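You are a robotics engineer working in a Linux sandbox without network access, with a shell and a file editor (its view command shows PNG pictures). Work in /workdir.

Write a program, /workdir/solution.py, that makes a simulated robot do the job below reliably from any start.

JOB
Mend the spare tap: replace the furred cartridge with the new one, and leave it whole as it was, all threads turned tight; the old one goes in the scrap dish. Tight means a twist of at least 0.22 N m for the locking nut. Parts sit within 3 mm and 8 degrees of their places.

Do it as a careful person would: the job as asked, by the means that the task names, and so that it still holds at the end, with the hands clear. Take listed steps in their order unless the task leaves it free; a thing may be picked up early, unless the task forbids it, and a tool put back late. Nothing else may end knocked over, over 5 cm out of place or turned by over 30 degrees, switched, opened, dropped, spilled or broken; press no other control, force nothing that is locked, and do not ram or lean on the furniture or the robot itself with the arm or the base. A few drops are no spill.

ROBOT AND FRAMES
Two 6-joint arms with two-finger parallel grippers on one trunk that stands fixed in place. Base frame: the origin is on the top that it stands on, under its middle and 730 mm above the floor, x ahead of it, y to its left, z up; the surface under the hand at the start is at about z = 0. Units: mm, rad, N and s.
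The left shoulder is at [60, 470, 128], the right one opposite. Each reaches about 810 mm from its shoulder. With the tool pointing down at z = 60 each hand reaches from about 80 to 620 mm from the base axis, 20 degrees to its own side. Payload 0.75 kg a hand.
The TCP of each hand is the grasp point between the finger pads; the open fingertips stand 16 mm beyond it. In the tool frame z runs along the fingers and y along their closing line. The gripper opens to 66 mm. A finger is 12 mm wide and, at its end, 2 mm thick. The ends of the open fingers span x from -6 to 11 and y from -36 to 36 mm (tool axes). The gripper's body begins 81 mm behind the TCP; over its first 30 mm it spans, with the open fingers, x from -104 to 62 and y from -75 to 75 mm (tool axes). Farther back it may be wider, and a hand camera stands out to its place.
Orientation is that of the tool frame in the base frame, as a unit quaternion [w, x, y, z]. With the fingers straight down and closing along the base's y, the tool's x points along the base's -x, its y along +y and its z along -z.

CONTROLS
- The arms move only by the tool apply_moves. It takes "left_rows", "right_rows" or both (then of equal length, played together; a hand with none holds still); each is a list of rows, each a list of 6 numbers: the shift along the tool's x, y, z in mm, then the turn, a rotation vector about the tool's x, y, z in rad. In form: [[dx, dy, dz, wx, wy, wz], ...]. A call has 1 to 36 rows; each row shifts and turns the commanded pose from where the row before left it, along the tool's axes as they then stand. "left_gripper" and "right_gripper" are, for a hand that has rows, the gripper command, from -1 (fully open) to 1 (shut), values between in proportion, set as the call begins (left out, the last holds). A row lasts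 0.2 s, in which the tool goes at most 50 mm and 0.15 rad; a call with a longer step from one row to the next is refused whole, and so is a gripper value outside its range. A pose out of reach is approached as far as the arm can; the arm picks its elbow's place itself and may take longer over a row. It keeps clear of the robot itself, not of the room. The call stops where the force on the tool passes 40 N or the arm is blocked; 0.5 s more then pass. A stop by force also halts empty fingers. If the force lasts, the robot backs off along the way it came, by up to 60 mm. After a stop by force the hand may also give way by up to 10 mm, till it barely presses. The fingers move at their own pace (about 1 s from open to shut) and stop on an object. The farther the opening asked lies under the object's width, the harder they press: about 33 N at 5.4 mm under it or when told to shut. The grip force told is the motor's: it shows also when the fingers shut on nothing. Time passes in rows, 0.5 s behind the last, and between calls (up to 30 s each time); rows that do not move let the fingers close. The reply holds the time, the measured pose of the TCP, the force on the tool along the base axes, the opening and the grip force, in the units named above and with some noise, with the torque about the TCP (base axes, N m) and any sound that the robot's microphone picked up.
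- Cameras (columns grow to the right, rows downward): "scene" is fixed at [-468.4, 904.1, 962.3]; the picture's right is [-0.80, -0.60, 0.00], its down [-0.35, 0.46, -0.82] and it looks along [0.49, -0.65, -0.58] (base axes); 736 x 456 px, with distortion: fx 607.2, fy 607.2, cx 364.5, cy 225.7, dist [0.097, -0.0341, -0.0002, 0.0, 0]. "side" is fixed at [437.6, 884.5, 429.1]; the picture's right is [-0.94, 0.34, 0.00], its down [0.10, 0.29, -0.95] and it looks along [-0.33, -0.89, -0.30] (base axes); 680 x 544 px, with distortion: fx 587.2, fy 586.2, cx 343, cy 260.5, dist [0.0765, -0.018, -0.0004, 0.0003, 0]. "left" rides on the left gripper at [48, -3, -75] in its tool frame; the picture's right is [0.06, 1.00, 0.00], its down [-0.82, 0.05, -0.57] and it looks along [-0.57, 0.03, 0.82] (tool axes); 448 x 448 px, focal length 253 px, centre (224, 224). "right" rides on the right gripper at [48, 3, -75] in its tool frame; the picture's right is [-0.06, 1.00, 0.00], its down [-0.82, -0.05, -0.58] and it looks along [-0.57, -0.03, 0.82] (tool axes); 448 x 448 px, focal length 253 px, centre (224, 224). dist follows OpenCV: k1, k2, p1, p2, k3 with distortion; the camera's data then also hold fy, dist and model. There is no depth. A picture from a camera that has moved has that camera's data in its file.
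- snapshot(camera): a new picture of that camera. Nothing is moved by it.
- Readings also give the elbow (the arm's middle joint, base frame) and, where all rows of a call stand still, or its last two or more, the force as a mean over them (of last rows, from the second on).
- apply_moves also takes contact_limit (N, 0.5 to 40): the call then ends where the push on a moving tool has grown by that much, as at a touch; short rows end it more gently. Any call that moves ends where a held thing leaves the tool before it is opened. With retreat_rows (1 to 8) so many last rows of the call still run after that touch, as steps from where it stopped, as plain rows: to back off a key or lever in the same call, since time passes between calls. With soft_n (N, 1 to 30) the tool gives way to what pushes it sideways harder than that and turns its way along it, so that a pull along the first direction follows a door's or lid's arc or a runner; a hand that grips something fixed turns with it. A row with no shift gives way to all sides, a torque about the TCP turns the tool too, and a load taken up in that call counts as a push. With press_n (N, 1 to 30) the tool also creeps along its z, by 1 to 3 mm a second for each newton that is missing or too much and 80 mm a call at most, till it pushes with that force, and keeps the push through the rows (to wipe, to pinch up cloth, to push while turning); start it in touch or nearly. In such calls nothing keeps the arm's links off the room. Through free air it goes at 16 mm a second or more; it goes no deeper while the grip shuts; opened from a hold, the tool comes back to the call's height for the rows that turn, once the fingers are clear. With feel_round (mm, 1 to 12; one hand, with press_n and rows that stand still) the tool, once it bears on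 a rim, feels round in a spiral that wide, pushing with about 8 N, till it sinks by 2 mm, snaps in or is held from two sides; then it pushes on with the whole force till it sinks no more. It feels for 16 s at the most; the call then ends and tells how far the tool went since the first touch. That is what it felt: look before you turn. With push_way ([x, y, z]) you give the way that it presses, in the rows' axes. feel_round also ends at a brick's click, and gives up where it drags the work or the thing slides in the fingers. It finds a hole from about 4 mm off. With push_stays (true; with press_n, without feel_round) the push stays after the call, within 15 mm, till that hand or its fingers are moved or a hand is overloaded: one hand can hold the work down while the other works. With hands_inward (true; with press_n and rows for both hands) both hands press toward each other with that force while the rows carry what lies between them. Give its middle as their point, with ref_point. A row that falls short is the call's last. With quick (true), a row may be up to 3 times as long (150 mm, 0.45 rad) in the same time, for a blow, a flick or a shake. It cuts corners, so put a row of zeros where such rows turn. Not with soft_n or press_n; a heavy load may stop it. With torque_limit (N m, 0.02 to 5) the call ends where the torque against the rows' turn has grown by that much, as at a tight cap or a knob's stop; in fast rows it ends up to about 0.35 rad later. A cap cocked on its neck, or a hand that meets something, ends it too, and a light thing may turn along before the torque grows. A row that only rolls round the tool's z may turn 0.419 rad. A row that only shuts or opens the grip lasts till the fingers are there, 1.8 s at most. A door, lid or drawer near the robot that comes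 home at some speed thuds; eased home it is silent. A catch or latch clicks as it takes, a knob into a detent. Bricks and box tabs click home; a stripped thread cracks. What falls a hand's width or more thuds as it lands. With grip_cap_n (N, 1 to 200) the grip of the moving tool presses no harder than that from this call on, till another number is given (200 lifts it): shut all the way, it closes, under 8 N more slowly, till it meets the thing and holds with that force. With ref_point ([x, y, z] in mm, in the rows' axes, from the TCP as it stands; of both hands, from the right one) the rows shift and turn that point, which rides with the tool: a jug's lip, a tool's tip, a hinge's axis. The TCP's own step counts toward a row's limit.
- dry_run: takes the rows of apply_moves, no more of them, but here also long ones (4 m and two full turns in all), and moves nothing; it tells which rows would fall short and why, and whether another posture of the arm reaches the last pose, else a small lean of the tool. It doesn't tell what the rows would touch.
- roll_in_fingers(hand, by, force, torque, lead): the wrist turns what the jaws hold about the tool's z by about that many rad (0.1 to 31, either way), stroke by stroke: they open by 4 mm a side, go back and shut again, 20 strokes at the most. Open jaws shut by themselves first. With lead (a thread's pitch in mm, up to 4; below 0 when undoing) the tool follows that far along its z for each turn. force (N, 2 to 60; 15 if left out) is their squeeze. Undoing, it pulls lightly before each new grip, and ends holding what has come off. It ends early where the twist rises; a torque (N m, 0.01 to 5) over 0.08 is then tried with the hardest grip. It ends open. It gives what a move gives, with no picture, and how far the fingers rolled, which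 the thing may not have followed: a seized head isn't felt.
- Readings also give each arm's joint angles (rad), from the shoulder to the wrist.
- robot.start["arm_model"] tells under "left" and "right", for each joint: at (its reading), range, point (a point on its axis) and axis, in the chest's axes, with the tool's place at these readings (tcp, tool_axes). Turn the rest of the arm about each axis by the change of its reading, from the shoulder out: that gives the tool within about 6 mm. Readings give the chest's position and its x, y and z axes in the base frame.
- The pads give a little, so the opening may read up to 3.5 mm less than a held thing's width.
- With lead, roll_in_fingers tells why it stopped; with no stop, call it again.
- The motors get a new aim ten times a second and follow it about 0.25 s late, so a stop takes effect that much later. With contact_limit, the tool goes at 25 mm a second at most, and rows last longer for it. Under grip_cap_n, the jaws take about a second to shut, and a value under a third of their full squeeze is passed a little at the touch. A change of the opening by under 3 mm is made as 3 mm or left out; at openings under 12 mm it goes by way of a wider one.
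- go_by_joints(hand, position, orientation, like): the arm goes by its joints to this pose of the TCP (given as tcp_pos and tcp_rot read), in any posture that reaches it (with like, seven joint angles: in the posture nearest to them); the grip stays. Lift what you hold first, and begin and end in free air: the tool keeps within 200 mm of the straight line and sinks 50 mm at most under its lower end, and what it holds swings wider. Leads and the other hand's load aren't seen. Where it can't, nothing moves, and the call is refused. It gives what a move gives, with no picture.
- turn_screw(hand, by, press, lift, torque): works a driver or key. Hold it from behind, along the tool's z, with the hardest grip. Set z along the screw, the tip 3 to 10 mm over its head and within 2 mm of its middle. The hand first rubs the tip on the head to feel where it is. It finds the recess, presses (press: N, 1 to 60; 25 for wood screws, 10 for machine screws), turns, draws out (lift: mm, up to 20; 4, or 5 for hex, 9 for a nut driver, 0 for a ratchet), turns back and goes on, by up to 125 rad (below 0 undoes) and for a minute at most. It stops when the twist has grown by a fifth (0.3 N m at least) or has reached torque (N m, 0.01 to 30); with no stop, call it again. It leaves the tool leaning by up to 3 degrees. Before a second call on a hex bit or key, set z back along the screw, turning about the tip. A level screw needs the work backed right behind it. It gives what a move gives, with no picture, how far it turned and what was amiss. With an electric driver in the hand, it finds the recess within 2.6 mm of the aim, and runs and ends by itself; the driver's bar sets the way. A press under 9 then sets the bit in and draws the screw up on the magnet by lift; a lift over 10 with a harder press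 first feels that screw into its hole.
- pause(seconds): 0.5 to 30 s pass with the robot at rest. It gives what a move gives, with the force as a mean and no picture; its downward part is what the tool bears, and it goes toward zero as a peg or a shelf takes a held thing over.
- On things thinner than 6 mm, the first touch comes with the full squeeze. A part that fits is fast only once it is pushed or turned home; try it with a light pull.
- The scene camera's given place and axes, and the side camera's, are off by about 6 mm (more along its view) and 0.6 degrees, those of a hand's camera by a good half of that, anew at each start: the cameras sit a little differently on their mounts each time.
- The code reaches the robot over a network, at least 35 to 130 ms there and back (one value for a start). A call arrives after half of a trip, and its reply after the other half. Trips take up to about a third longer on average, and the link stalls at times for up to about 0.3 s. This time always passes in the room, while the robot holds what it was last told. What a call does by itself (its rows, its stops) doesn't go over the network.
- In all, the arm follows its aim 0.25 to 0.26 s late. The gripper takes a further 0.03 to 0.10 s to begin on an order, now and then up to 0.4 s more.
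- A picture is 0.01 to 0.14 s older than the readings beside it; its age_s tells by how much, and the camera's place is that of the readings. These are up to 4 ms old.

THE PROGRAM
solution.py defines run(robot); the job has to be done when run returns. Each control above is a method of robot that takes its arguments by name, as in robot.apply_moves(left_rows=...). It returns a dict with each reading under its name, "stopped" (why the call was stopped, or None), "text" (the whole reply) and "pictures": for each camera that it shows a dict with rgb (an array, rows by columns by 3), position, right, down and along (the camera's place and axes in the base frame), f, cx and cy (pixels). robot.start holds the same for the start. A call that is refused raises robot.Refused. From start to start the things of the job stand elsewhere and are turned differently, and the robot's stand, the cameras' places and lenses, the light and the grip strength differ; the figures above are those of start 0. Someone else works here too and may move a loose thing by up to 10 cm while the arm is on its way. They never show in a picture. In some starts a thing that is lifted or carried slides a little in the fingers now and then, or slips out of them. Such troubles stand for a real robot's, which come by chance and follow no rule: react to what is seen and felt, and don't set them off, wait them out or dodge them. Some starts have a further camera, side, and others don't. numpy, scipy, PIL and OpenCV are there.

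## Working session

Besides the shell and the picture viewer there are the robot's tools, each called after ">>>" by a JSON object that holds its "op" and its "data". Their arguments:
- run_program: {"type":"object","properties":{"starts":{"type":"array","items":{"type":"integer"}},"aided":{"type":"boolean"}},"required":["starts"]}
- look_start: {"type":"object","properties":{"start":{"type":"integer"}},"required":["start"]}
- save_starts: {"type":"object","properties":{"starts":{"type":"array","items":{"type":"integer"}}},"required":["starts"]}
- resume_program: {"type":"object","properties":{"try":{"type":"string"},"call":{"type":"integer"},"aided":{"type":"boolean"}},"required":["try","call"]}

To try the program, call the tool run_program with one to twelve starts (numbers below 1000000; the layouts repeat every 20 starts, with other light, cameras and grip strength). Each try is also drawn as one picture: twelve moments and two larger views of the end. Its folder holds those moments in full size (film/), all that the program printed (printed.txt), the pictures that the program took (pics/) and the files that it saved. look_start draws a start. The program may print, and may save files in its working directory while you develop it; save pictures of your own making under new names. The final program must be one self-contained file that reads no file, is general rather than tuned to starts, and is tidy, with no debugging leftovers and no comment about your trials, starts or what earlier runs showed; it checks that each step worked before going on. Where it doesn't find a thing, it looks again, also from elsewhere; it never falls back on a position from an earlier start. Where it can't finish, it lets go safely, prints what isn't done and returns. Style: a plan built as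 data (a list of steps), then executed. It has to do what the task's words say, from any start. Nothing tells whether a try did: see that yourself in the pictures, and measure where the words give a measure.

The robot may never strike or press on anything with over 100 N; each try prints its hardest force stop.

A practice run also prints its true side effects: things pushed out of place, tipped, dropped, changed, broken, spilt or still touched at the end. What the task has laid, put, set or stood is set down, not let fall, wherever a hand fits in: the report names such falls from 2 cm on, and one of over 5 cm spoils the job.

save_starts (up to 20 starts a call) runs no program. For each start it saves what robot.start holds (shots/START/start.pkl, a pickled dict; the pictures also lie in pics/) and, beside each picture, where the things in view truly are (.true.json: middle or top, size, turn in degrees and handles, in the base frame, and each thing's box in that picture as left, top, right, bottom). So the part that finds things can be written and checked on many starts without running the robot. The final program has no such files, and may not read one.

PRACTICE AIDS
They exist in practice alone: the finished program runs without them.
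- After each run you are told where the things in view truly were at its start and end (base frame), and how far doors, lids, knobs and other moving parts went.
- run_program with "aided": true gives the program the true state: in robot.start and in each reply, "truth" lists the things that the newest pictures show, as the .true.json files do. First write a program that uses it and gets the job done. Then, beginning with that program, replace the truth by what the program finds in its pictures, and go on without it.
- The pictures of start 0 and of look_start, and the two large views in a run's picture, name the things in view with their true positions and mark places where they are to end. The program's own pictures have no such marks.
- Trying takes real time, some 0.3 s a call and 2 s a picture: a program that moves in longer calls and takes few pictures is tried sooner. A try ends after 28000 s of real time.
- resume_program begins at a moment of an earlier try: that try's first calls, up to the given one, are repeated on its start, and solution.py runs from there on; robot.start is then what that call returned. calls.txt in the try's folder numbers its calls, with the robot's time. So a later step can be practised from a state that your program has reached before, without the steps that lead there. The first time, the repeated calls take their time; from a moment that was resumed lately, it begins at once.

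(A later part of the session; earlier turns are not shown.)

```bash
cd /workdir && cat src/c_survey.py
```

```text
# ---------------------------------------------------------------- the board and the tap's plate

# Boxes as (x0, x1, y0, y1, z0, z1). The tap's frame has its origin on its axis and y along its spout.
PLATE = (-60.0, 60.0, -75.0, 85.0, 15.0, 28.0)
BOARD = (-125.0, 125.0, -310.0, 310.0, 0.0, 13.5)
BOARD_TOP = 15.0
DISH = (-45.0, 45.0, -55.0, 55.0, 19.0, 37.0)
LEVER_DOTS = np.array([[-3.55, 6.0, 24.0], [3.55, 6.0, 24.0]])
LEVER_SEAT = 161.0
WOOD, RED = 0.1, 0.8


def sample(image, pixels, border=cv2.BORDER_REPLICATE):
    pixels = pixels.astype(np.float32)
    return cv2.remap(image, pixels[..., 0], pixels[..., 1], cv2.INTER_LINEAR, borderMode=border)


def warmth(rgb):
    """How much redder than green a colour is: wood is warm, the plate and the table are not."""
    return np.log((rgb[..., 0] + 3.0) / (rgb[..., 1] + 3.0))


def unhidden(shot):
    """Mask of the picture without the hand's own fingers."""
    p, R = shot.arm.pose_at(shot.q)
    camera, mask = shot.camera(), np.ones(shot.rgb.shape[:2], np.uint8)
    for side in (-1, 1):
        inner = shot.gap / 2 - 1
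        corners = [(x, side * (inner + dy), z) for x0, x1, width, z in ((-8, 13, 5, 18), (-22, 24, 34, -50))
                   for x in (x0, x1) for dy in (0, width)]
        cv2.fillConvexPoly(mask, cv2.convexHull(camera.project(p + np.array(corners) @ R.T).astype(np.int32)), 0)
    return mask


def visible(shot, points, mask=None):
    """Which of these points lie within the picture and clear of the fingers."""
    camera, mask = shot.camera(), unhidden(shot) if mask is None else mask
    pixels = camera.project(points)
    inside = (pixels > 3).all(-1) & (pixels < np.array(mask.shape[::-1]) - 4).all(-1)
    inside &= (points - camera.p) @ camera.R[:, 2] > 20
    column, row = np.moveaxis(np.where(inside[..., None], pixels, 0).astype(int), -1, 0)
    return inside & (mask[row, column] > 0)


def find_rectangle(shots, box, limit, polarity):
    """Coarse place (x, y, yaw) of a box whose warmth is over (+1) or under (-1) a limit, unlike its ground's."""
    cell, rim = 3.0, 12.0
    xs, ys = np.arange(-60, 560, cell), np.arange(-600, 600, cell)
    grid = lattice(xs, ys, [box[5]]).reshape(len(xs), len(ys), 3)
    evidence = np.zeros(grid.shape[:2], np.float32)
    for shot in shots:
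        warm = warmth(sample(shot.rgb.astype(np.float32), shot.camera().project(grid)))
        evidence += np.clip((warm - limit) / 0.12, -1, 1) * visible(shot, grid)
    evidence = np.clip(evidence, -1, 1)
    half = np.array([box[1] - box[0], box[3] - box[2]]) / 2
    steps = span(norm(half + rim), cell)
    offsets = lattice(steps, steps).reshape(len(steps), len(steps), 2)
    best = (-np.inf, None)
    for yaw in radians(np.arange(-90, 90, 2)):
        beyond = (np.abs(offsets @ rot_z(yaw)[:2, :2]) - half).max(-1)
        outside, inside = (beyond > 0) & (beyond < rim), (beyond <= 0) & (beyond > -2 * rim)
        kernel = polarity * (inside / inside.sum() - outside / outside.sum())
        score = cv2.filter2D(evidence, -1, kernel.astype(np.float32), borderType=cv2.BORDER_CONSTANT)
        i, j = np.unravel_index(score.argmax(), score.shape)
        if score[i, j] > best[0]:
            middle = rot_z(yaw) @ [(box[0] + box[1]) / 2, (box[2] + box[3]) / 2, 0]
            best = (score[i, j], np.r_[(grid[i, j] - middle)[:2], yaw])
    dbg("rectangle", best)  #D
    return best[1] if best[0] > 0.5 else None


def outlines(tap, board, eye):
    """Ends and outward normals of the plate's and the board's outlines, as seen from `eye`."""
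    starts, ends, normals = [], [], []
    for (x0, x1, y0, y1, z0, z1), place in ((PLATE, tap), (BOARD, board)):
        corners = placed(place, [(x0, y0, 0), (x1, y0, 0), (x1, y1, 0), (x0, y1, 0)])
        outward = np.array([(0, -1, 0), (1, 0, 0), (0, 1, 0), (-1, 0, 0)]) @ rot_z(place[2]).T
        level = np.where(np.sum((eye - corners) * outward, 1) > 0, z0, z1)[:, None] * UP
        starts.append(corners + level)
        ends.append(np.roll(corners, -1, 0) + level)
        normals.append(outward)
    return np.vstack(starts), np.vstack(ends), np.vstack(normals)


def find_edges(shot, tap, board, reach):
    """Rows of (outline's number, column, row) where wood ends, within `reach` pixels of the outlines."""
    camera, image, mask = shot.camera(), shot.rgb.astype(np.float32), unhidden(shot)
    spots = placed(tap, lattice(span(150, 10), span(250, 10), [BOARD_TOP]))
    warm = warmth(sample(image, camera.project(spots)[None]))[0][visible(shot, spots, mask)]
    wood = np.median(warm[warm > WOOD]) if (warm > WOOD).any() else 0.3
    across, found = np.arange(-reach - 5, reach + 5.01, 0.5), [np.zeros((0, 3))]
    for number, (a, b, outward) in enumerate(zip(*outlines(tap, board, camera.p))):
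        on_plate = number < 4
        points = a + np.arange(5, norm(b - a) - 4, 3 if on_plate else 6)[:, None] * unit(b - a)
        points = points[visible(shot, points, mask)]
        if not len(points):
            continue
        pixels = camera.project(points)
        along = unit(camera.project(points + unit(b - a)) - pixels)
        normal = np.c_[along[:, 1], -along[:, 0]]
        to_wood = camera.project(points + (outward if on_plate else -outward)) - pixels
        normal *= np.sign(np.sum(to_wood * normal, 1))[:, None]
        lines = pixels[:, None] + across[:, None] * normal[:, None]
        profile = np.mean([sample(image, lines + k * along[:, None]) for k in (-1.5, -0.5, 0.5, 1.5)], 0)
        rise = gaussian_filter1d(profile[..., 0] - profile[..., 1], 2.0, axis=1, order=1)
        smooth = gaussian_filter1d(profile, 2.0, axis=1)
        warm = warmth(smooth) - wood
        cold = (warm < -0.17) & (warm > -0.75) & (smooth[..., 1] < 245) & (sample(mask, lines) > 0)
        valid = np.roll(np.abs(warm) < 0.16, -7, 1) & np.roll(cold, 7, 1)
        valid[:, :10] = valid[:, -10:] = False
        rows, k = np.arange(len(points)), np.where(valid, rise, 0).argmax(1)
        before, peak, after = rise[rows, k - 1], rise[rows, k], rise[rows, k + 1]
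        good = valid[rows, k] & (peak > 0.6) & (peak >= before) & (peak >= after)
        shift = across[k] + 0.25 * (before - after) / np.minimum(before - 2 * peak + after, -1e-6)
        found.append(np.c_[np.full(len(points), number), pixels + shift[:, None] * normal][good])
    return np.vstack(found)


def edge_misses(camera, tap, board, edges):
    a, b, _ = outlines(tap, board, camera.p)
    lines = np.cross(a - camera.p, b - camera.p) @ camera.R
    lines = (lines / norm(lines[:, :2], axis=1, keepdims=True))[edges[:, 0].astype(int)]
    return np.sum(lines[:, :2] * (edges[:, 1:] - camera.centre), 1) + lines[:, 2] * camera.f


def find_dots(shot, near, reach):
    """Pixels of the lever's red and blue dot within `reach` mm of the point `near`, or None."""
    camera = shot.camera()
    scale = camera.f / ((near - camera.p) @ camera.R[:, 2])
    image = cv2.GaussianBlur(shot.rgb.astype(np.float32), (0, 0), 0.7)
    size = int(8 * scale) | 1
    found = []
    for own, others in ((0, [1, 2]), (2, [0, 1])):
        tint = image[..., own] - image[..., others].max(-1)
        tint = cv2.morphologyEx(np.maximum(tint, -10), cv2.MORPH_TOPHAT, np.ones((size, size), np.uint8))
        count, labels, stats, centres = cv2.connectedComponentsWithStats((tint > 28).astype(np.uint8))
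        blobs = []
        for k in range(1, count):
            area = stats[k, 4]
            if 3 < area / scale ** 2 < 45 and area > 0.5 * stats[k, 2] * stats[k, 3] \
                    and norm(centres[k] - camera.project(near)) < reach * scale:
                inside = cv2.dilate((labels == k).astype(np.uint8), np.ones((5, 5))) > 0
                weight = np.clip(tint[inside] - 0.3 * tint[inside].max(), 0, None)
                blobs.append((tint[inside].max(), weight @ np.argwhere(inside)[:, ::-1] / weight.sum()))
        found.append(blobs)
    pairs = [(min(r, b), np.array([red, blue])) for r, red in found[0] for b, blue in found[1]
             if 5.5 < norm(np.subtract(*camera.on_level([red, blue], near[2]))) < 9]
    return max(pairs, key=lambda pair: pair[0])[1] if pairs else None


class Survey:
    """Fits the arms' errors, and the places of the tap and the board, to the edges in pictures."""
    ERROR_SIGMA = np.array([0.015, 0.01, 0.01, 0.05, 0.03, 0.03] + [3.0] * 3 + [0.006] * 3 + [3.0, 3.0, 2.0])
    FREE = np.array([30.0, 30.0, 0.1])

    def __init__(self, tap):
        self.tap, self.board = tap, np.array([-1e4, 0, 0])  # the board stays out of sight till it is found
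        self.views = []

    def add(self, shot):
        """Refine the fit by a picture of the whole tap. Tells whether that picture fits well."""
        view = {"shot": shot, "dots": None}
        self.views.append(view)
        for reach in (40, 20, 8, 3):
            view["edges"] = find_edges(shot, self.tap, self.board, reach)
            if reach == 3:
                view["dots"] = self.orient(shot)
            self.fit(shot.arm, max(0.3, reach / 10))
        misses = np.abs(edge_misses(shot.camera(), self.tap, self.board, view["edges"]))
        dbg("survey", len(misses), (view["edges"][:, 0] < 4).sum(), "med %.2f" % np.median(misses), None if view["dots"] is None else (shot.camera().project(placed(self.tap, LEVER_DOTS + LEVER_SEAT * UP)) - view["dots"]).ravel(), "dq", np.degrees(shot.arm.errors[:6]), shot.arm.errors[6:9], np.degrees(shot.arm.errors[9:12]), shot.arm.errors[12:], "tap", self.tap * [1, 1, 57.3], self.board * [1, 1, 57.3])  #D
        if (misses < 0.6).sum() < 30:
            self.views.pop()
            self.fit(shot.arm, 0.3)
            return False
        return True

    def add_board(self):
        """Find the board in the pictures so far, and take its edges into the fit."""
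        shots = [view["shot"] for view in self.views]
        self.board = find_rectangle(shots, BOARD, WOOD, 1)
        if self.board is None:
            raise Trouble("the board is not to be seen")
        for reach in (20, 8, 3):
            for view in self.views:
                view["edges"] = find_edges(view["shot"], self.tap, self.board, reach)
            self.fit(shots[0].arm, max(0.3, reach / 10))
        dbg("board", self.board * [1, 1, 57.3], self.tap * [1, 1, 57.3])  #D

    def follow(self, shot):
        """Place the tap anew by its plate's edges in one picture. Tells whether they show clearly."""
        camera, tap = shot.camera(), self.tap
        for reach in (12, 3):
            edges = find_edges(shot, tap, self.board, reach)
            edges = edges[edges[:, 0] < 4]
            tap = robust_fit(lambda x: (edge_misses(camera, x, self.board, edges), 0.1),
                             tap, self.tap, np.array([3, 3, 0.03]), reach / 8)
        clear = (np.abs(edge_misses(camera, tap, self.board, edges)) < 1).sum() >= 20
        dbg("follow", len(edges), (np.abs(edge_misses(camera, tap, self.board, edges)) < 1).sum(), (tap - self.tap) * [1, 1, 57.3])  #D
        if clear:
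            self.tap = tap
        return clear

    def orient(self, shot):
        """Find the lever's dots, which also tell at which end of the plate the spout is."""
        top = LEVER_SEAT + LEVER_DOTS[0, 2]
        dots = find_dots(shot, at_height(self.tap, top), 35)
        if dots is not None and not any(view["dots"] is not None for view in self.views):
            red, blue = shot.camera().on_level(dots, top)
            if abs(wrap(heading(blue - red) - self.tap[2])) > pi / 2:
                self.tap = np.r_[placed(self.tap, [0, PLATE[2] + PLATE[3], 0])[:2], wrap(self.tap[2] + pi)]
                for view in self.views:
                    number = view["edges"][:, 0]
                    number[number < 4] = (number[number < 4] + 2) % 4
        return dots

    def fit(self, arm, scale):
        """The first arm's pictures place the tap and the board; the other arm is fitted to those."""
        views = [view for view in self.views if view["shot"].arm is arm]
        first = len(views) == len(self.views)

        def misses(x):
            found, weights = [np.zeros(0)], [np.zeros(0)]
            for view in views:
                camera = view["shot"].camera(x[:15])
                found.append(edge_misses(camera, x[15:18], x[18:], view["edges"]))
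                weights.append(np.full(len(view["edges"]), 0.1))
                if view["dots"] is not None:
                    dots = camera.project(placed(x[15:18], LEVER_DOTS + LEVER_SEAT * UP))
                    found.append((dots - view["dots"]).ravel())
                    weights.append(np.full(4, 0.5))
            return np.concatenate(found), np.concatenate(weights)

        places = np.r_[self.tap, self.board]
        sigma = np.r_[self.ERROR_SIGMA, np.tile(self.FREE, 2) * (1 if first else 1e-5)]
        x = robust_fit(misses, np.r_[arm.errors, places], np.r_[np.zeros(15), places], sigma, scale)
        arm.errors, self.tap, self.board = x[:15], x[15:18], x[18:]
```

```bash
cd /workdir && cat src/d_parts.py src/e_sight.py src/h_plan.py
```

```text
# ---------------------------------------------------------------- the parts

@dataclass(eq=False)
class Part:
    """A round part. Its frame has its origin in its foot, and is the tap's frame when it is seated.

    seat: its foot's height on the tap; entry: the foot's height where it begins to fit closely;
    hold: the TCP's height over its foot; grips: the tool's orientations on it, the best first;
    rings: its round edges, as `outline` takes them; face: such a ring on a plain face, and its colour.
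    """
    name: str
    radius: float
    height: float
    seat: float
    entry: float
    hold: float
    joint: str
    grips: list
    rings: list
    face: tuple
    handle: float = 0.0
    where: str = "tap"
    foot: np.ndarray = None
    R: np.ndarray = None

    @property
    def yaw(self):
        return heading(self.R[:, 0])


ANY_SIDE = (0, 30, -30, 60, -60, 90, -90, 135, -135, 180)
NECK_RINGS = [(18.5, 131.5, 180), (15.5, 131.0, 180), (25.0, 120.0, 110)]
NECK_TOP = 131.0
RIB = lattice((-14.8, -18.0), (-2.3, 2.3), (13.0, 34.0))


def grips(yaws, lean=0):
    return [down(radians(yaw)) @ expm([0, -radians(lean), 0]) for yaw in yaws]


def cartridge(name, colour, where):
    rib_in_view = grips((30, -30, 15, -15, 0, 40, -40), lean=15) + grips((0, 15, -15, 30, -30, 40, -40))
    rings = [(3.75, 62, 180), (4.75, 60.5, 180), (4.6, 42, 90), (10.75, 41.5, 140), (11, 37.5, 100), (14.75, 37, 130),
             (15, 0, 80)]
    return Part(name, 15.0, 62.0, 111.0, 131.0, 41.0, "key", rib_in_view, rings, (13.5, 35, 110, colour), where=where)


def make_parts():
    parts = [Part("lever", 21.0, 24.0, LEVER_SEAT, 173.0, 19.5, "push", grips((-90, 90)),
                  [(18.4, 24.5, 180), (21.3, 20.7, 180)], (13, 24.5, 180, "grey"), handle=88.0),
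             Part("dome", 25.5, 42.0, 119.0, 151.0, 33.0, "push", grips((0, 90, -90, 180, 45, -45, 135, -135)),
                  [(24.5, 37.5, 180), (12, 41.7, 180), (26.2, 33, 90), (26, 0, 70)], (18, 40, 180, "grey")),
             Part("nut", 22.5, 27.0, 123.0, 149.0, 23.5, "thread", grips(ANY_SIDE),
                  [(22.75, 26.5, 180), (11.5, 26.2, 180), (22.7, 0, 70)], (17, 26.5, 180, "brass")),
             cartridge("old cartridge", "brown", "tap"), cartridge("new cartridge", "blue", "lost")]
    return {part.name: part for part in parts}


# ---------------------------------------------------------------- seeing the parts

CLEAR = 0.26


def is_colour(rgb, colour):
    red, blue = warmth(rgb), warmth(rgb[..., ::-1])
    return {"grey": (abs(red) < 0.2) & (abs(blue) < 0.25), "brass": blue < -0.7, "blue": blue - red > 0.5,
            "brown": red > 0.08}[colour]


def outline(rings, toward):
    """Points and tangents of rings (radius, height, degrees that show on each side of the heading `toward`)."""
    radius, height, angle = np.array([(r, z, a) for r, z, arc in rings for a in span(arc - 1, 18 / np.sqrt(r))]).T
    cos, sin = np.cos(radians(angle) + toward), np.sin(radians(angle) + toward)
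    return np.c_[radius * cos, radius * sin, height], np.c_[-sin, cos, 0 * sin]


class Sight:
    """Finds round parts in a picture by laying their rings on its edges."""

    def __init__(self, shot):
        self.shot, self.camera = shot, shot.camera()
        self.rgb = shot.rgb.astype(np.float32)
        gy, gx = np.gradient(cv2.GaussianBlur(np.log(self.rgb + 25), (0, 0), 0.9), axis=(0, 1))
        crest = cv2.dilate((gx * gx + gy * gy).sum(-1), np.ones((5, 5), np.uint8))
        # An edge is a vector at twice its normal's angle, of length 1 on the crest of a clear one.
        self.edges = np.dstack([(gx * gx - gy * gy).sum(-1), (2 * gx * gy).sum(-1)])
        self.edges *= (unhidden(shot) / (crest + 0.035 ** 2))[..., None]

    def match(self, points, tangents, blur=0.0):
        """How well each row of points lies on edges: about 0.1 by chance, over 0.3 on a part."""
        edges = cv2.GaussianBlur(self.edges, (0, 0), blur) if blur else self.edges
        pixels = self.camera.project(points)
        tx, ty = np.moveaxis(unit(self.camera.project(points + tangents) - pixels), -1, 0)
        a, b = np.moveaxis(sample(edges, pixels, cv2.BORDER_CONSTANT), -1, 0)
        return np.mean(a * (ty * ty - tx * tx) - b * 2 * tx * ty, -1)

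    def settle(self, rings, foot, R, reach, pivot=None, axis=UP):
        """The best fit (score, foot, orientation) of rings near a pose.

        reach: how far to seek along x, y and z, and how far to tilt about `axis` through `pivot`.
        """
        points, tangents = (rows @ R.T for rows in outline(rings, heading((self.camera.p - foot) @ R)))
        pivot = foot if pivot is None else pivot
        pixel = norm(foot + rings[0][1] * R[:, 2] - self.camera.p) / self.camera.f
        steps = (3 * pixel, 3 * pixel, 5 * pixel, radians(4))
        trials = lattice(*[span(far, step) for far, step in zip(reach, steps)])
        for blur, shrink in ((2.0, 0.5), (1.0, 0.25), (0, 0.12), (0, 0.06), (0, 0)):
            tilts = Rotation.from_rotvec(-trials[:, 3:] * axis).as_matrix()
            scores = self.match(pivot + (foot - pivot + trials[:, None, :3] + points) @ tilts, tangents @ tilts, blur)
            best = trials[np.argmax(scores - 3 * trials[:, 3] ** 2)]
            trials = best + lattice(*[span(2 * (far > 0), 1) * step * shrink for far, step in zip(reach, steps)])
        tilt = expm(best[3] * axis)
        return scores.max(), pivot + tilt @ (foot - pivot + best[:3]), tilt @ R

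    def find(self, part, feet):
        """Where a part stands, at or close by one of these places; None if it is not seen there."""
        feet = feet[visible(self.shot, feet + part.face[1] * UP)]
        if len(feet):
            toward = heading(self.camera.p - feet.mean(0))
            pixels = self.camera.project(feet[:, None] + outline([part.face[:3]], toward)[0][::5])
            feet = feet[is_colour(sample(self.rgb, pixels), part.face[3]).mean(1) > 0.4]
        if not len(feet):
            return None
        points, tangents = outline([ring for ring in part.rings if ring[2] > 120], toward)
        scores, fits = self.match(feet[:, None] + points[::2], tangents[::2], 1.2), []
        for _ in range(3):
            foot = feet[scores.argmax()]
            fits.append(self.settle(part.rings, foot, np.eye(3), (3, 3, 0, 0))[:2])
            scores[norm(feet - foot, axis=1) < 6] = -1
        score, foot = max(fits, key=lambda fit: fit[0])
        self.score, self.foot = score, foot  #D
        dbg("find", self.shot.index, part.name, round(score, 2), foot)  #D
        return foot if score > CLEAR else None

    def patch(self, points):
        """Mask of the pixels that a convex body covers."""
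        mask = np.zeros(self.rgb.shape[:2], np.uint8)
        corners = cv2.convexHull(np.round(self.camera.project(points) * 16).astype(np.int32))
        return cv2.fillConvexPoly(mask, corners, 1, shift=4) > 0

    def rib_turn(self, foot, R):
        """How far the new cartridge is turned from R, if its white rib faces the camera; else None."""
        def cylinder(radius, low, high):
            return self.patch(foot + outline([(radius, low, 180), (radius, high, 180)], 0)[0] @ R.T)

        wall = cylinder(14.5, 1, 37) & ~cylinder(12, 37, 43) & (unhidden(self.shot) > 0)
        blue = warmth(self.rgb[..., ::-1]) - warmth(self.rgb)
        white = np.clip(2 - 4 * blue / max(np.median(blue[wall]), 0.5), -1, 1)
        turns = heading((foot - self.camera.p) @ R) + radians(span(75, 1))
        ribs = [self.patch(foot + RIB @ (R @ rot_z(turn)).T) & wall for turn in turns]
        scores = gaussian_filter1d([white[rib].sum() for rib in ribs], 2.0, mode="nearest")
        best = scores.argmax()
        dbg("rib", best - 75, scores[best].round(), ribs[best].sum())  #D
        return wrap(turns[best]) if scores[best] > max(0.35 * ribs[best].sum(), 10) and 5 < best < 145 else None

    def lever_pose(self, foot, R):
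        """The lever's pose by its dots, if they show near the pose that is given; else None."""
        dots = find_dots(self.shot, foot + LEVER_DOTS[0, 2] * R[:, 2], 18)
        if dots is None:
            return None
        rays = self.camera.ray(dots)
        rays /= -(rays @ R[:, 2])[:, None]
        red, blue = self.camera.p + rays * norm(LEVER_DOTS[1] - LEVER_DOTS[0]) / norm(rays[1] - rays[0])
        R = R @ rot_z(heading((blue - red) @ R))
        return red - R @ LEVER_DOTS[0], R

    def orientation(self, part, foot, R):
        """R, turned about the part's axis as its marks show; None where these are not to be seen."""
        if part.handle:
            pose = self.lever_pose(foot, R)
            return None if pose is None else pose[1]
        if part.face[3] == "blue":
            turn = self.rib_turn(foot, R)
            return None if turn is None else R @ rot_z(turn)
        return R


# ---------------------------------------------------------------- the plan

PLAN = [("find the tap and calibrate the arms", Job.measure, ()),
        ("take the lever off", Job.take_off, ("lever",)),
        ("take the dome off", Job.take_off, ("dome",)),
        ("unscrew the locking nut", Job.take_off, ("nut",)),
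        ("put the old cartridge in the scrap dish", Job.scrap, ("old cartridge",)),
        ("fit the new cartridge", Job.fit, ("new cartridge",)),
        ("screw the locking nut on tight", Job.fit, ("nut",)),
        ("press the dome on", Job.fit, ("dome",)),
        ("press the lever on", Job.fit, ("lever",)),
        ("take the hands away", Job.stand_clear, ())]
```

```bash
cd /workdir && cat src/f_job.py; cat build.py dev.py t_full.py
```

```text
# ---------------------------------------------------------------- the job

# Calibration views: back and to the left of the tap, height, the wrist's roll, its two leans (degrees).
SURVEY_VIEWS = [(30, 0, 270, 0, 15, 0), (0, 0, 230, 75, 0, 0), (0, 0, 230, 160, 0, 0), (40, 30, 240, 100, -15, -15),
                (0, 0, 230, -75, 0, 0), (0, 0, 230, -160, 0, 0), (40, -30, 240, -100, -15, 15)]
MAST_RADIUS = 45.0
TIGHT_READING = 0.37
STROKE = radians(160)
THREAD, STROKE_LEAD = 4.7, 1.33


def hand_points(gap):
    """Points on the hand's outside, in the tool frame."""
    fingers = [(x * (1 + (16 - z) / 100), side * (gap / 2 + 3 + 0.42 * (16 - z)), z)
               for x in (-7, 11) for side in (-1, 1) for z in (16, 0, -20, -40, -60, -80)]
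    body = [(x, y, -81) for x in np.linspace(-104, 62, 7) for y in np.linspace(-75, 75, 7)]
    return np.array(fingers + body + [(x, y, -65) for x in (40, 75) for y in (-22, 22)], float)


def clearance(points, obstacles, above=True):
    """Least distance of points from obstacles, each a place, a box and a margin round it."""
    least = np.inf
    for place, (x0, x1, y0, y1, _, top), margin in obstacles:
        x, y, z = ((points - at_height(place, 0)) @ rot_z(place[2])).T
        aside = np.hypot(x - np.clip(x, x0, x1), y - np.clip(y, y0, y1)) - margin
        least = min(least, (np.maximum(aside, z - top) if above else aside).min())
    return least


class Job:
    def __init__(self, robot):
        self.arms = [Arm(robot, name) for name in ("left", "right")]
        self.parts = make_parts()
        self.survey = self.dish = self.active = None

    # -- what stands where

    def on_axis(self, z):
        return at_height(self.survey.tap, z)

    def seated(self, part):
        """The pose of a part on the tap."""
        return self.on_axis(part.seat), rot_z(self.survey.tap[2])

    def tap_top(self, but=None):
        parts = [part for part in self.parts.values() if part.where == "tap" and part is not but]
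        return max([NECK_TOP] + [part.seat + part.height for part in parts])

    def obstacles(self, but=None, tap=True):
        found = [((0, 0, 0), (0, 0, 0, 0, 0, 1000), MAST_RADIUS)]
        if tap:
            boxes = ((0, 0, 0, 0, 0, self.tap_top()), 27), ((0, 0, 0, 115, 0, 115), 14), (PLATE, 0)
            found += [(self.survey.tap, box, margin) for box, margin in boxes]
        if self.dish is not None:
            found.append((self.dish, DISH, 0))
        for part in self.parts.values():
            if part is not but and part.where in ("board", "dish"):
                place, top = at_height(part.foot, part.yaw), part.foot[2] + part.height
                found += [(place, (0, 0, 0, 0, 0, top), part.radius), (place, (0, 0, 0, part.handle, 0, top), 12)]
        return found

    def travel_height(self, a, b, hang, but=None):
        """The height at which the TCP may go from a to b with something that hangs so far under it."""
        near_tap = norm(np.linspace(a[:2], b[:2], 30) - self.survey.tap[:2], axis=1).min() < 170
        return (self.tap_top(but) if near_tap else 115.0) + hang + 9

    def ease(self, arm, part, foot, R, where):
        """How easily the tool, turned as R, holds a part at `foot`: 1 with room to spare, 0 or less not at all."""
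        p = foot + part.hold * UP
        above = at_height(p, max(self.travel_height(p, p, part.hold, part), foot[2] + part.height + 30))
        room = clearance(p + hand_points(self.opening(part)) @ R.T, self.obstacles(part, tap=where != "tap"))
        return min(room / 12, arm.ease(p, R), arm.ease(above, R))

    @staticmethod
    def opening(part):
        return min(2 * part.radius + 19, Arm.OPENING)

    # -- moving about

    def rest(self, arm):
        """Bring a hand up and in front of its own shoulder."""
        p = at_height(arm.shoulder, 300) + [200, -60 * np.sign(arm.shoulder[1]), 0]
        arm.go(p, down(0), 25, 40, self.way_to(arm, p, down(0)))
        self.active = None if self.active is arm else self.active

    def engage(self, arm):
        """Make this the only hand over the board."""
        if self.active not in (None, arm):
            self.rest(self.active)
        self.active = arm

    def way_to(self, arm, p, R):
        """The corners of the way up, across and down to a pose."""
        if norm((p - arm.p)[:2]) < 12 and norm(logm(R @ arm.R.T)) < 0.3:
            return []
        z = self.travel_height(arm.p, p, 18 if arm.held is None else arm.held.hold)
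        return [(at_height(at, z), turned) for at, turned in ((arm.p, arm.R), (p, R)) if at[2] < z - 4]

    def travel(self, arm, p, R, within=3.0):
        self.engage(arm)
        arm.go(p, R, within, via=self.way_to(arm, p, R))

    def view_of_tap(self, arm, back, left, z, roll, pitch, lean):
        """A calibration pose, drawn back toward the shoulder as far as the arm needs."""
        outward = unit(self.on_axis(0) - at_height(arm.shoulder, 0))
        aside = np.cross(UP, outward)
        R = expm(radians(pitch) * aside + radians(lean) * outward) @ down(heading(outward) + radians(roll))
        for further in range(0, 300, 15):
            p = self.on_axis(z) - (back + further) * outward + left * aside
            if arm.ease(p, R) > 0:
                return p, R
        raise Trouble("the tap is out of reach")

    # -- the steps

    def measure(self):
        """Find the board and the tap, and calibrate both arms on them."""
        shots, tap, board = {}, None, None
        for x, y, pitch in ((240, 140, 12), (300, 140, 8), (190, 240, 0)):
            for arm in self.arms:
                arm.go(np.array([x, y * np.sign(arm.shoulder[1]), 310]), down(0) @ expm([0, radians(pitch), 0]), 25, 40)
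                shots[arm] = arm.look("overview")
            tap, board = find_rectangle(shots.values(), PLATE, -1), find_rectangle(shots.values(), BOARD, 1)
            if tap is not None and board is not None:
                break
        else:
            raise Trouble("the tap is not to be seen")
        self.arms.sort(key=lambda arm: norm(arm.shoulder[:2] - tap[:2]))
        self.survey = Survey(tap, board)
        self.active = self.arms[1]
        for arm in self.arms:
            self.engage(arm)
            self.survey.add(shots[arm])
            good = 0
            for view in SURVEY_VIEWS:
                arm.go(*self.view_of_tap(arm, *view), within=25, pace=40)
                good += self.survey.add(arm.look("survey"))
            if good < len(SURVEY_VIEWS) - 2:
                raise Trouble("the tap's edges are not clear in the pictures")
        self.find_loose_things()

    def take_off(self, name):
        """Take a part off the tap and set it down on the board."""
        self.bring(self.parts[name], "board")

    def scrap(self, name):
        self.bring(self.parts[name], "dish")

    def fit(self, name):
        self.bring(self.parts[name], "tap")

    def stand_clear(self):
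        for arm in self.arms:
            self.rest(arm)

    # -- carrying a part

    def bring(self, part, goal):
        """Bring a part to its goal with one hand, or else by way of the board with both."""
        for _ in range(4):
            if part.where == goal:
                return
            arm, grip, stop, foot, yaw = self.route(part, goal)
            dbg("ROUTE", part.name, part.where, "->", stop, arm.name, np.degrees([heading(-grip[:, 0]), np.arccos(-grip[2, 2])]), foot, np.degrees(yaw))  #D
            self.pick(arm, part, grip)
            self.put(arm, part, stop, foot, yaw)
        if part.where != goal:
            raise Trouble(f"the {part.name} does not get there")

    def route(self, part, goal):
        """The hand, its grip on the part, and where, at which place and how turned it will leave the part."""
        if part.where == "tap":
            part.foot, part.R = self.seated(part)

        def first_ease(hold):
            return self.ease(hold[0], part, part.foot, part.R @ hold[1], part.where)

        holds = [(arm, grip) for grip in part.grips for arm in self.arms]
        best, route = 0, None
        for rank, hold in enumerate(holds):
            ease = first_ease(hold) - 0.005 * rank
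            if ease > best + 0.05:
                last_ease, foot, yaw = self.end_pose([hold], part, goal)
                if min(ease, last_ease) > best:
                    best, route = min(ease, last_ease), (*hold, goal, foot, yaw)
        if best < 0.2 and goal != "board":
            first = max(holds + [(arm, rot_z(pi) @ grip) for arm, grip in holds], key=first_ease)
            second = max(holds, key=lambda hold: self.end_pose([hold], part, goal)[0])
            ease, foot, yaw = self.end_pose([first, second], part, "board")
            if min(ease, first_ease(first), self.end_pose([second], part, goal)[0]) > best + 0.1:
                route = (*first, "board", foot, yaw)
        if route is None:
            raise Trouble(f"the {part.name} is out of reach")
        dbg("ease", best)  #D
        return route

    def end_pose(self, holds, part, goal):
        """The easiest pose in which each of these holds can leave a part at its goal, with its ease."""
        yaw, obstacles = self.survey.tap[2], self.obstacles(part)
        if goal == "tap":
            ends = [(self.on_axis(part.seat), yaw)]
        elif goal == "dish":
            ends = [(at_height(self.dish, DISH[4]), part.yaw + turn) for turn in radians(ANY_SIDE)]
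        else:
            spots = [(x, y, BOARD_TOP) for x in range(-90, 76, 15) for y in range(-260, 261, 10) if y + part.handle < 280]
            spots = sorted(placed(self.survey.board, spots), key=lambda foot: norm(foot[:2] - self.survey.tap[:2]))
            ends = [(foot, yaw) for foot in spots]
        best = (0, None, None)
        for foot, yaw in ends:
            body = foot + np.linspace(0, part.handle, 4)[:, None] * rot_z(yaw)[:, 1]
            ease = min((clearance(body, obstacles, above=False) - part.radius) / 35, 1) if goal == "board" else 1
            for arm, grip in holds:
                if ease > best[0] + 0.05:
                    ease = min(ease, self.ease(arm, part, foot, rot_z(yaw) @ grip, goal))
            if ease > best[0] + 0.05:
                best = ease, foot, yaw
            if ease > 0.9:
                break
        return best

    def pick(self, arm, part, grip):
        """Look at a part, grip it, free it and lift it."""
        on_tap = part.where == "tap"
        self.engage(arm)
        arm.open_to(self.opening(part))
        for _ in range(4):
            before = part.foot
            self.travel(arm, part.foot + (part.height + 30) * UP, part.R @ grip, 1.5)
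            self.sight(part, arm.look("above " + part.name))
            if norm(part.foot - before) < 12:
                break
        p, R = part.foot + part.hold * UP, part.R @ grip
        arm.go(p, R, 0.8, pace=12, via=[(part.foot + (part.height + 24) * UP, R)])
        if part.joint == "thread" and on_tap:
            arm.roll(self.stroke(arm, -1))
        arm.look("around " + part.name)  #D
        arm.shut()
        self.check_grip(arm, part)
        arm.held, part.where = part, "hand"
        if on_tap and part.joint == "thread":
            self.unscrew(arm, part)
        arm.look("gripped " + part.name)  #D
        self.grasp = np.array([0, 0, -part.hold]) @ grip, grip.T
        p, R = arm.p, self.upright(arm)
        if on_tap:
            p = self.on_axis(p[2])
            arm.go(p + 12 * UP, R, 4, pace=3)
        arm.go(at_height(p, self.travel_height(p, p, part.hold)), R, 5, pace=8 if on_tap else 25)
        self.check_grip(arm, part)

    def upright(self, arm):
        """The tool's orientation, near its present one, in which the gripped part stands upright."""
        turn = self.grasp[1]
        return rot_z(heading((arm.R @ turn)[:, 0])) @ turn.T

    @staticmethod
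    def check_grip(arm, part):
        if abs(arm.gap - (2 * part.radius - 1.3)) > 3:
            raise Dropped(f"the {part.name} is not between the fingers")

    def holding(self, foot, R):
        """The tool's pose that brings the held part to a pose."""
        offset, turn = self.grasp
        tool = R @ turn.T
        return foot - tool @ offset, tool

    def put(self, arm, part, goal, foot, yaw):
        """Carry the held part to its goal, look how it sits in the hand, seat it and let go."""
        R = rot_z(yaw)
        if goal == "tap" and part.joint == "thread":
            R = down(heading(foot - arm.shoulder) + STROKE) @ self.grasp[1]
        self.travel(arm, *self.holding(at_height(foot, self.tap_top() + 9 if goal == "tap" else foot[2] + 45), R))
        self.sight_held(arm, part, arm.look("held " + part.name))
        if goal == "tap":
            self.seat(arm, part, R)
        else:
            arm.go(*self.holding(foot + 5 * UP, R), 2, pace=15)
            arm.step(*self.holding(foot - UP, R), pace=2, learn=False)
            dbg("down", arm.p + arm.R @ self.grasp[0], arm.force)  #D
        arm.open_to(self.opening(part))
        part.foot, part.R = (self.on_axis(part.seat) if goal == "tap" else foot), R
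        arm.held, part.where = None, goal
        arm.go(at_height(arm.p, part.foot[2] + part.height + 30), self.upright(arm), 4, pace=12)
        self.sight(part, arm.look("left " + part.name))

    # -- at the tap

    def seat(self, arm, part, R):
        """Lower the held part onto the tap and make it fast."""
        def at(z):
            return self.holding(self.on_axis(z), R)

        arm.go(*at(self.tap_top() + 4), 0.8, pace=6)
        arm.go(*at(part.entry + 4), 0.5, pace=5)
        arm.look("entry " + part.name)  #D
        rests = part.seat + (4.5 if part.joint == "thread" else 0)
        for z in np.linspace(part.entry, rests, int((part.entry - rests) / 7) + 2)[1:]:
            arm.step(*at(z), pace=2, learn=False)
            dbg("lower", z, arm.p - at(z)[0], arm.force)  #D
        arm.heard = ""
        for give in (-4, -8, -12, -16, -20) if part.joint == "push" else (-2.5,):
            arm.bear(give)
            short = arm.p[2] - at(rests)[0][2]
            if short > 3.5 and give < -4 or "snap" in arm.heard:
                break
        arm.bear(0)
        dbg("short", short)  #D
        if short > 3.5 or part.joint == "push" and "snap" not in arm.heard:
            raise Trouble(f"the {part.name} does not go home")
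        if part.joint == "thread":
            self.screw(arm, part)

    @staticmethod
    def stroke(arm, end):
        """The roll that is left to the counterclockwise (+1) or clockwise (-1) end of the wrist's way."""
        return end * STROKE - arm.q[5] * np.sign(arm.chain.state(arm.q)[2][5, 2])

    def regrip(self, arm, part, end, rise):
        """Let go of the nut, roll the wrist back to one end of its way and grip it `rise` over its seat."""
        arm.open_to(self.opening(part))
        arm.roll(self.stroke(arm, end))
        p, R = self.on_axis(part.seat + part.hold + np.clip(rise, 0, THREAD)), down(heading(-arm.R[:, 0]))
        if norm((arm.p - p) * [1, 1, 0.7]) > 1.3 or norm(logm(R @ arm.R.T)) > 0.015:
            arm.go(p, R, 1.0)
        arm.shut()
        self.check_grip(arm, part)

    def unscrew(self, arm, part):
        """Turn the nut, stroke by stroke, till a light pull lifts it."""
        arm.roll(0.5, pace=0.1)
        for stroke in range(1, 9):
            arm.roll(self.stroke(arm, 1), pace=0.3)
            dbg("stroke", arm.p, arm.gap, arm.twist)  #D
            if stroke * STROKE_LEAD > THREAD:
                p, R = self.on_axis(arm.p[2]), down(heading(-arm.R[:, 0]))
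                arm.step(p + 9 * UP, R, pace=4, learn=False)
                dbg("pull", arm.p[2] - p[2], arm.force)  #D
                if arm.p[2] - p[2] > 5.5:
                    return
                arm.step(p, R, pace=4, learn=False)
            self.regrip(arm, part, -1, stroke * STROKE_LEAD)
        raise Trouble("the nut does not come off")

    def screw(self, arm, part):
        """Turn the nut down, stroke by stroke, and then in small steps till it is tight."""
        for stroke in range(1, 8):
            arm.bear(-1.5)
            stopped = arm.roll(self.stroke(arm, -1), pace=0.25 if stroke < 3 else 0.1, torque_limit=0.15)
            dbg("stroke", arm.p, arm.gap, arm.twist, stopped, np.degrees(arm.q[5]))  #D
            arm.bear(0)
            if stopped:
                break
            self.regrip(arm, part, 1, THREAD - stroke * STROKE_LEAD)
        else:
            raise Trouble("the nut does not get tight")
        if self.stroke(arm, -1) > -radians(25):
            self.regrip(arm, part, 0, 0)
        for _ in range(9):
            arm.roll(-radians(2.5), pace=0.03)
            dbg("tighten", arm.twist, arm.p, arm.gap)  #D
            if arm.twist > TIGHT_READING:
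                arm.bear(0)
                return
        raise Trouble("the nut does not get tight")

import sys,glob,re
src=''.join(open(f).read() for f in sorted(glob.glob('/workdir/src/[a-y]_*.py')))
mode=sys.argv[1] if len(sys.argv)>1 else 'dev'
if mode=='final':
    out=''.join(l for l in src.splitlines(True) if not l.rstrip().endswith('#D'))
    out=re.sub(r'look\((?:"[^"]*"|tag|self, tag="")\)',lambda m:'look(self)' if 'self' in m.group(0) else 'look()',out)
    open('/workdir/solution.py','w').write(out.rstrip()+'\n')
else:
    head='import sys; sys.path.insert(0,"/workdir")\nfrom dev import *\n'
    open('/workdir/prog.py','w').write(head+src)
    tail=open(sys.argv[2]).read() if len(sys.argv)>2 else ''
    open('/workdir/solution.py','w').write('import sys; sys.path.insert(0,"/workdir")\nfrom prog import *\nimport prog\n'+tail)
import pickle, numpy as np, cv2
np.set_printoptions(precision=1,suppress=True,linewidth=250)
_f=[None]; LOG=[]; LAST={}
def dbg(*a):
    if _f[0] is None: _f[0]=open('dbg.txt','w')
    print(*a,file=_f[0],flush=True)
def things(T):
    if T is None: return {}
    return {t['name']:t for t in (T if isinstance(T,list) else T['things']) if 'centre' in t}
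def log_shot(sh,reply,tag):
    sh.truth=things(reply.get('truth')); LAST.update(sh.truth); sh.index=len(LOG); sh.tag=tag
    a=sh.arm
    LOG.append(dict(tag=tag,hand=a.name,rgb=sh.rgb,q=sh.q,f=sh.f,c=sh.centre,gap=sh.gap,truth=sh.truth,errors=a.errors.copy(),time=a.time,held=getattr(a.held,'name',None),call=a.robot._n-1))
def dump(robot,**k):
    st={n:v for n,v in robot.start.items() if n!='pictures'}
    pickle.dump(dict(start=st,log=LOG,steps=STEPS,**k),open('log.pkl','wb'))
STEPS=[]
def log_step(a,postures,aims,way,learn):
    STEPS.append(dict(hand=a.name,t=a.time,q0=postures[0],goal=postures[-1],aim=aims[-1],way=way.copy(),q=a.q.copy(),lag=a.lag.copy(),learn=learn,n=len(aims),held=getattr(a.held,'name',None),bias=a.bias.copy(),prev=postures[-2]))
import traceback,time
def run(robot):
    job=Job(robot); t0=time.time()
    try:
        for text,action,args in PLAN:
          for attempt in range(3):
            dbg('=====',text,robot._n-1,round(time.time()-t0))
            try:
                action(job,*args); break
            except Dropped as e:
                arm=job.active; part=job.parts[args[0]]; print('DROP',text,arm.time,arm.p); dbg('DROP',arm.p,[f.name for f in traceback.extract_tb(e.__traceback__)])
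                arm.held=None; arm.open_to(66); arm.look('dropped')
                p=at_height(arm.p,max(arm.p[2],200)); arm.go(p,down(heading(-arm.R[:,0])),10); arm.look('dropped')
                T=things(robot.snapshot(camera='scene')['truth']); LAST.update(T); t=LAST[job.NAMES[part.name]]; dbg(t)
                part.foot,part.R=job.from_truth(t,part)
                if t['tilt']>10:
                    for y in(0,60,-60):
                        p=at_height(part.foot,200)
                        for a in job.arms:
                            if a.ease(p,down(radians(y)))>0: job.travel(a,p,down(radians(y)),10); a.look('lying'); break
                    raise
                part.where='tap' if part.foot[2]>100 else 'board'
    except Exception as e:
        dbg(repr(e),[(f.name,f.lineno) for f in traceback.extract_tb(e.__traceback__)]); print('FAILED',text,repr(e))
        job.active.look('fail')
    finally: dump(robot,tap=job.survey and job.survey.tap,board=job.survey and job.survey.board)
```

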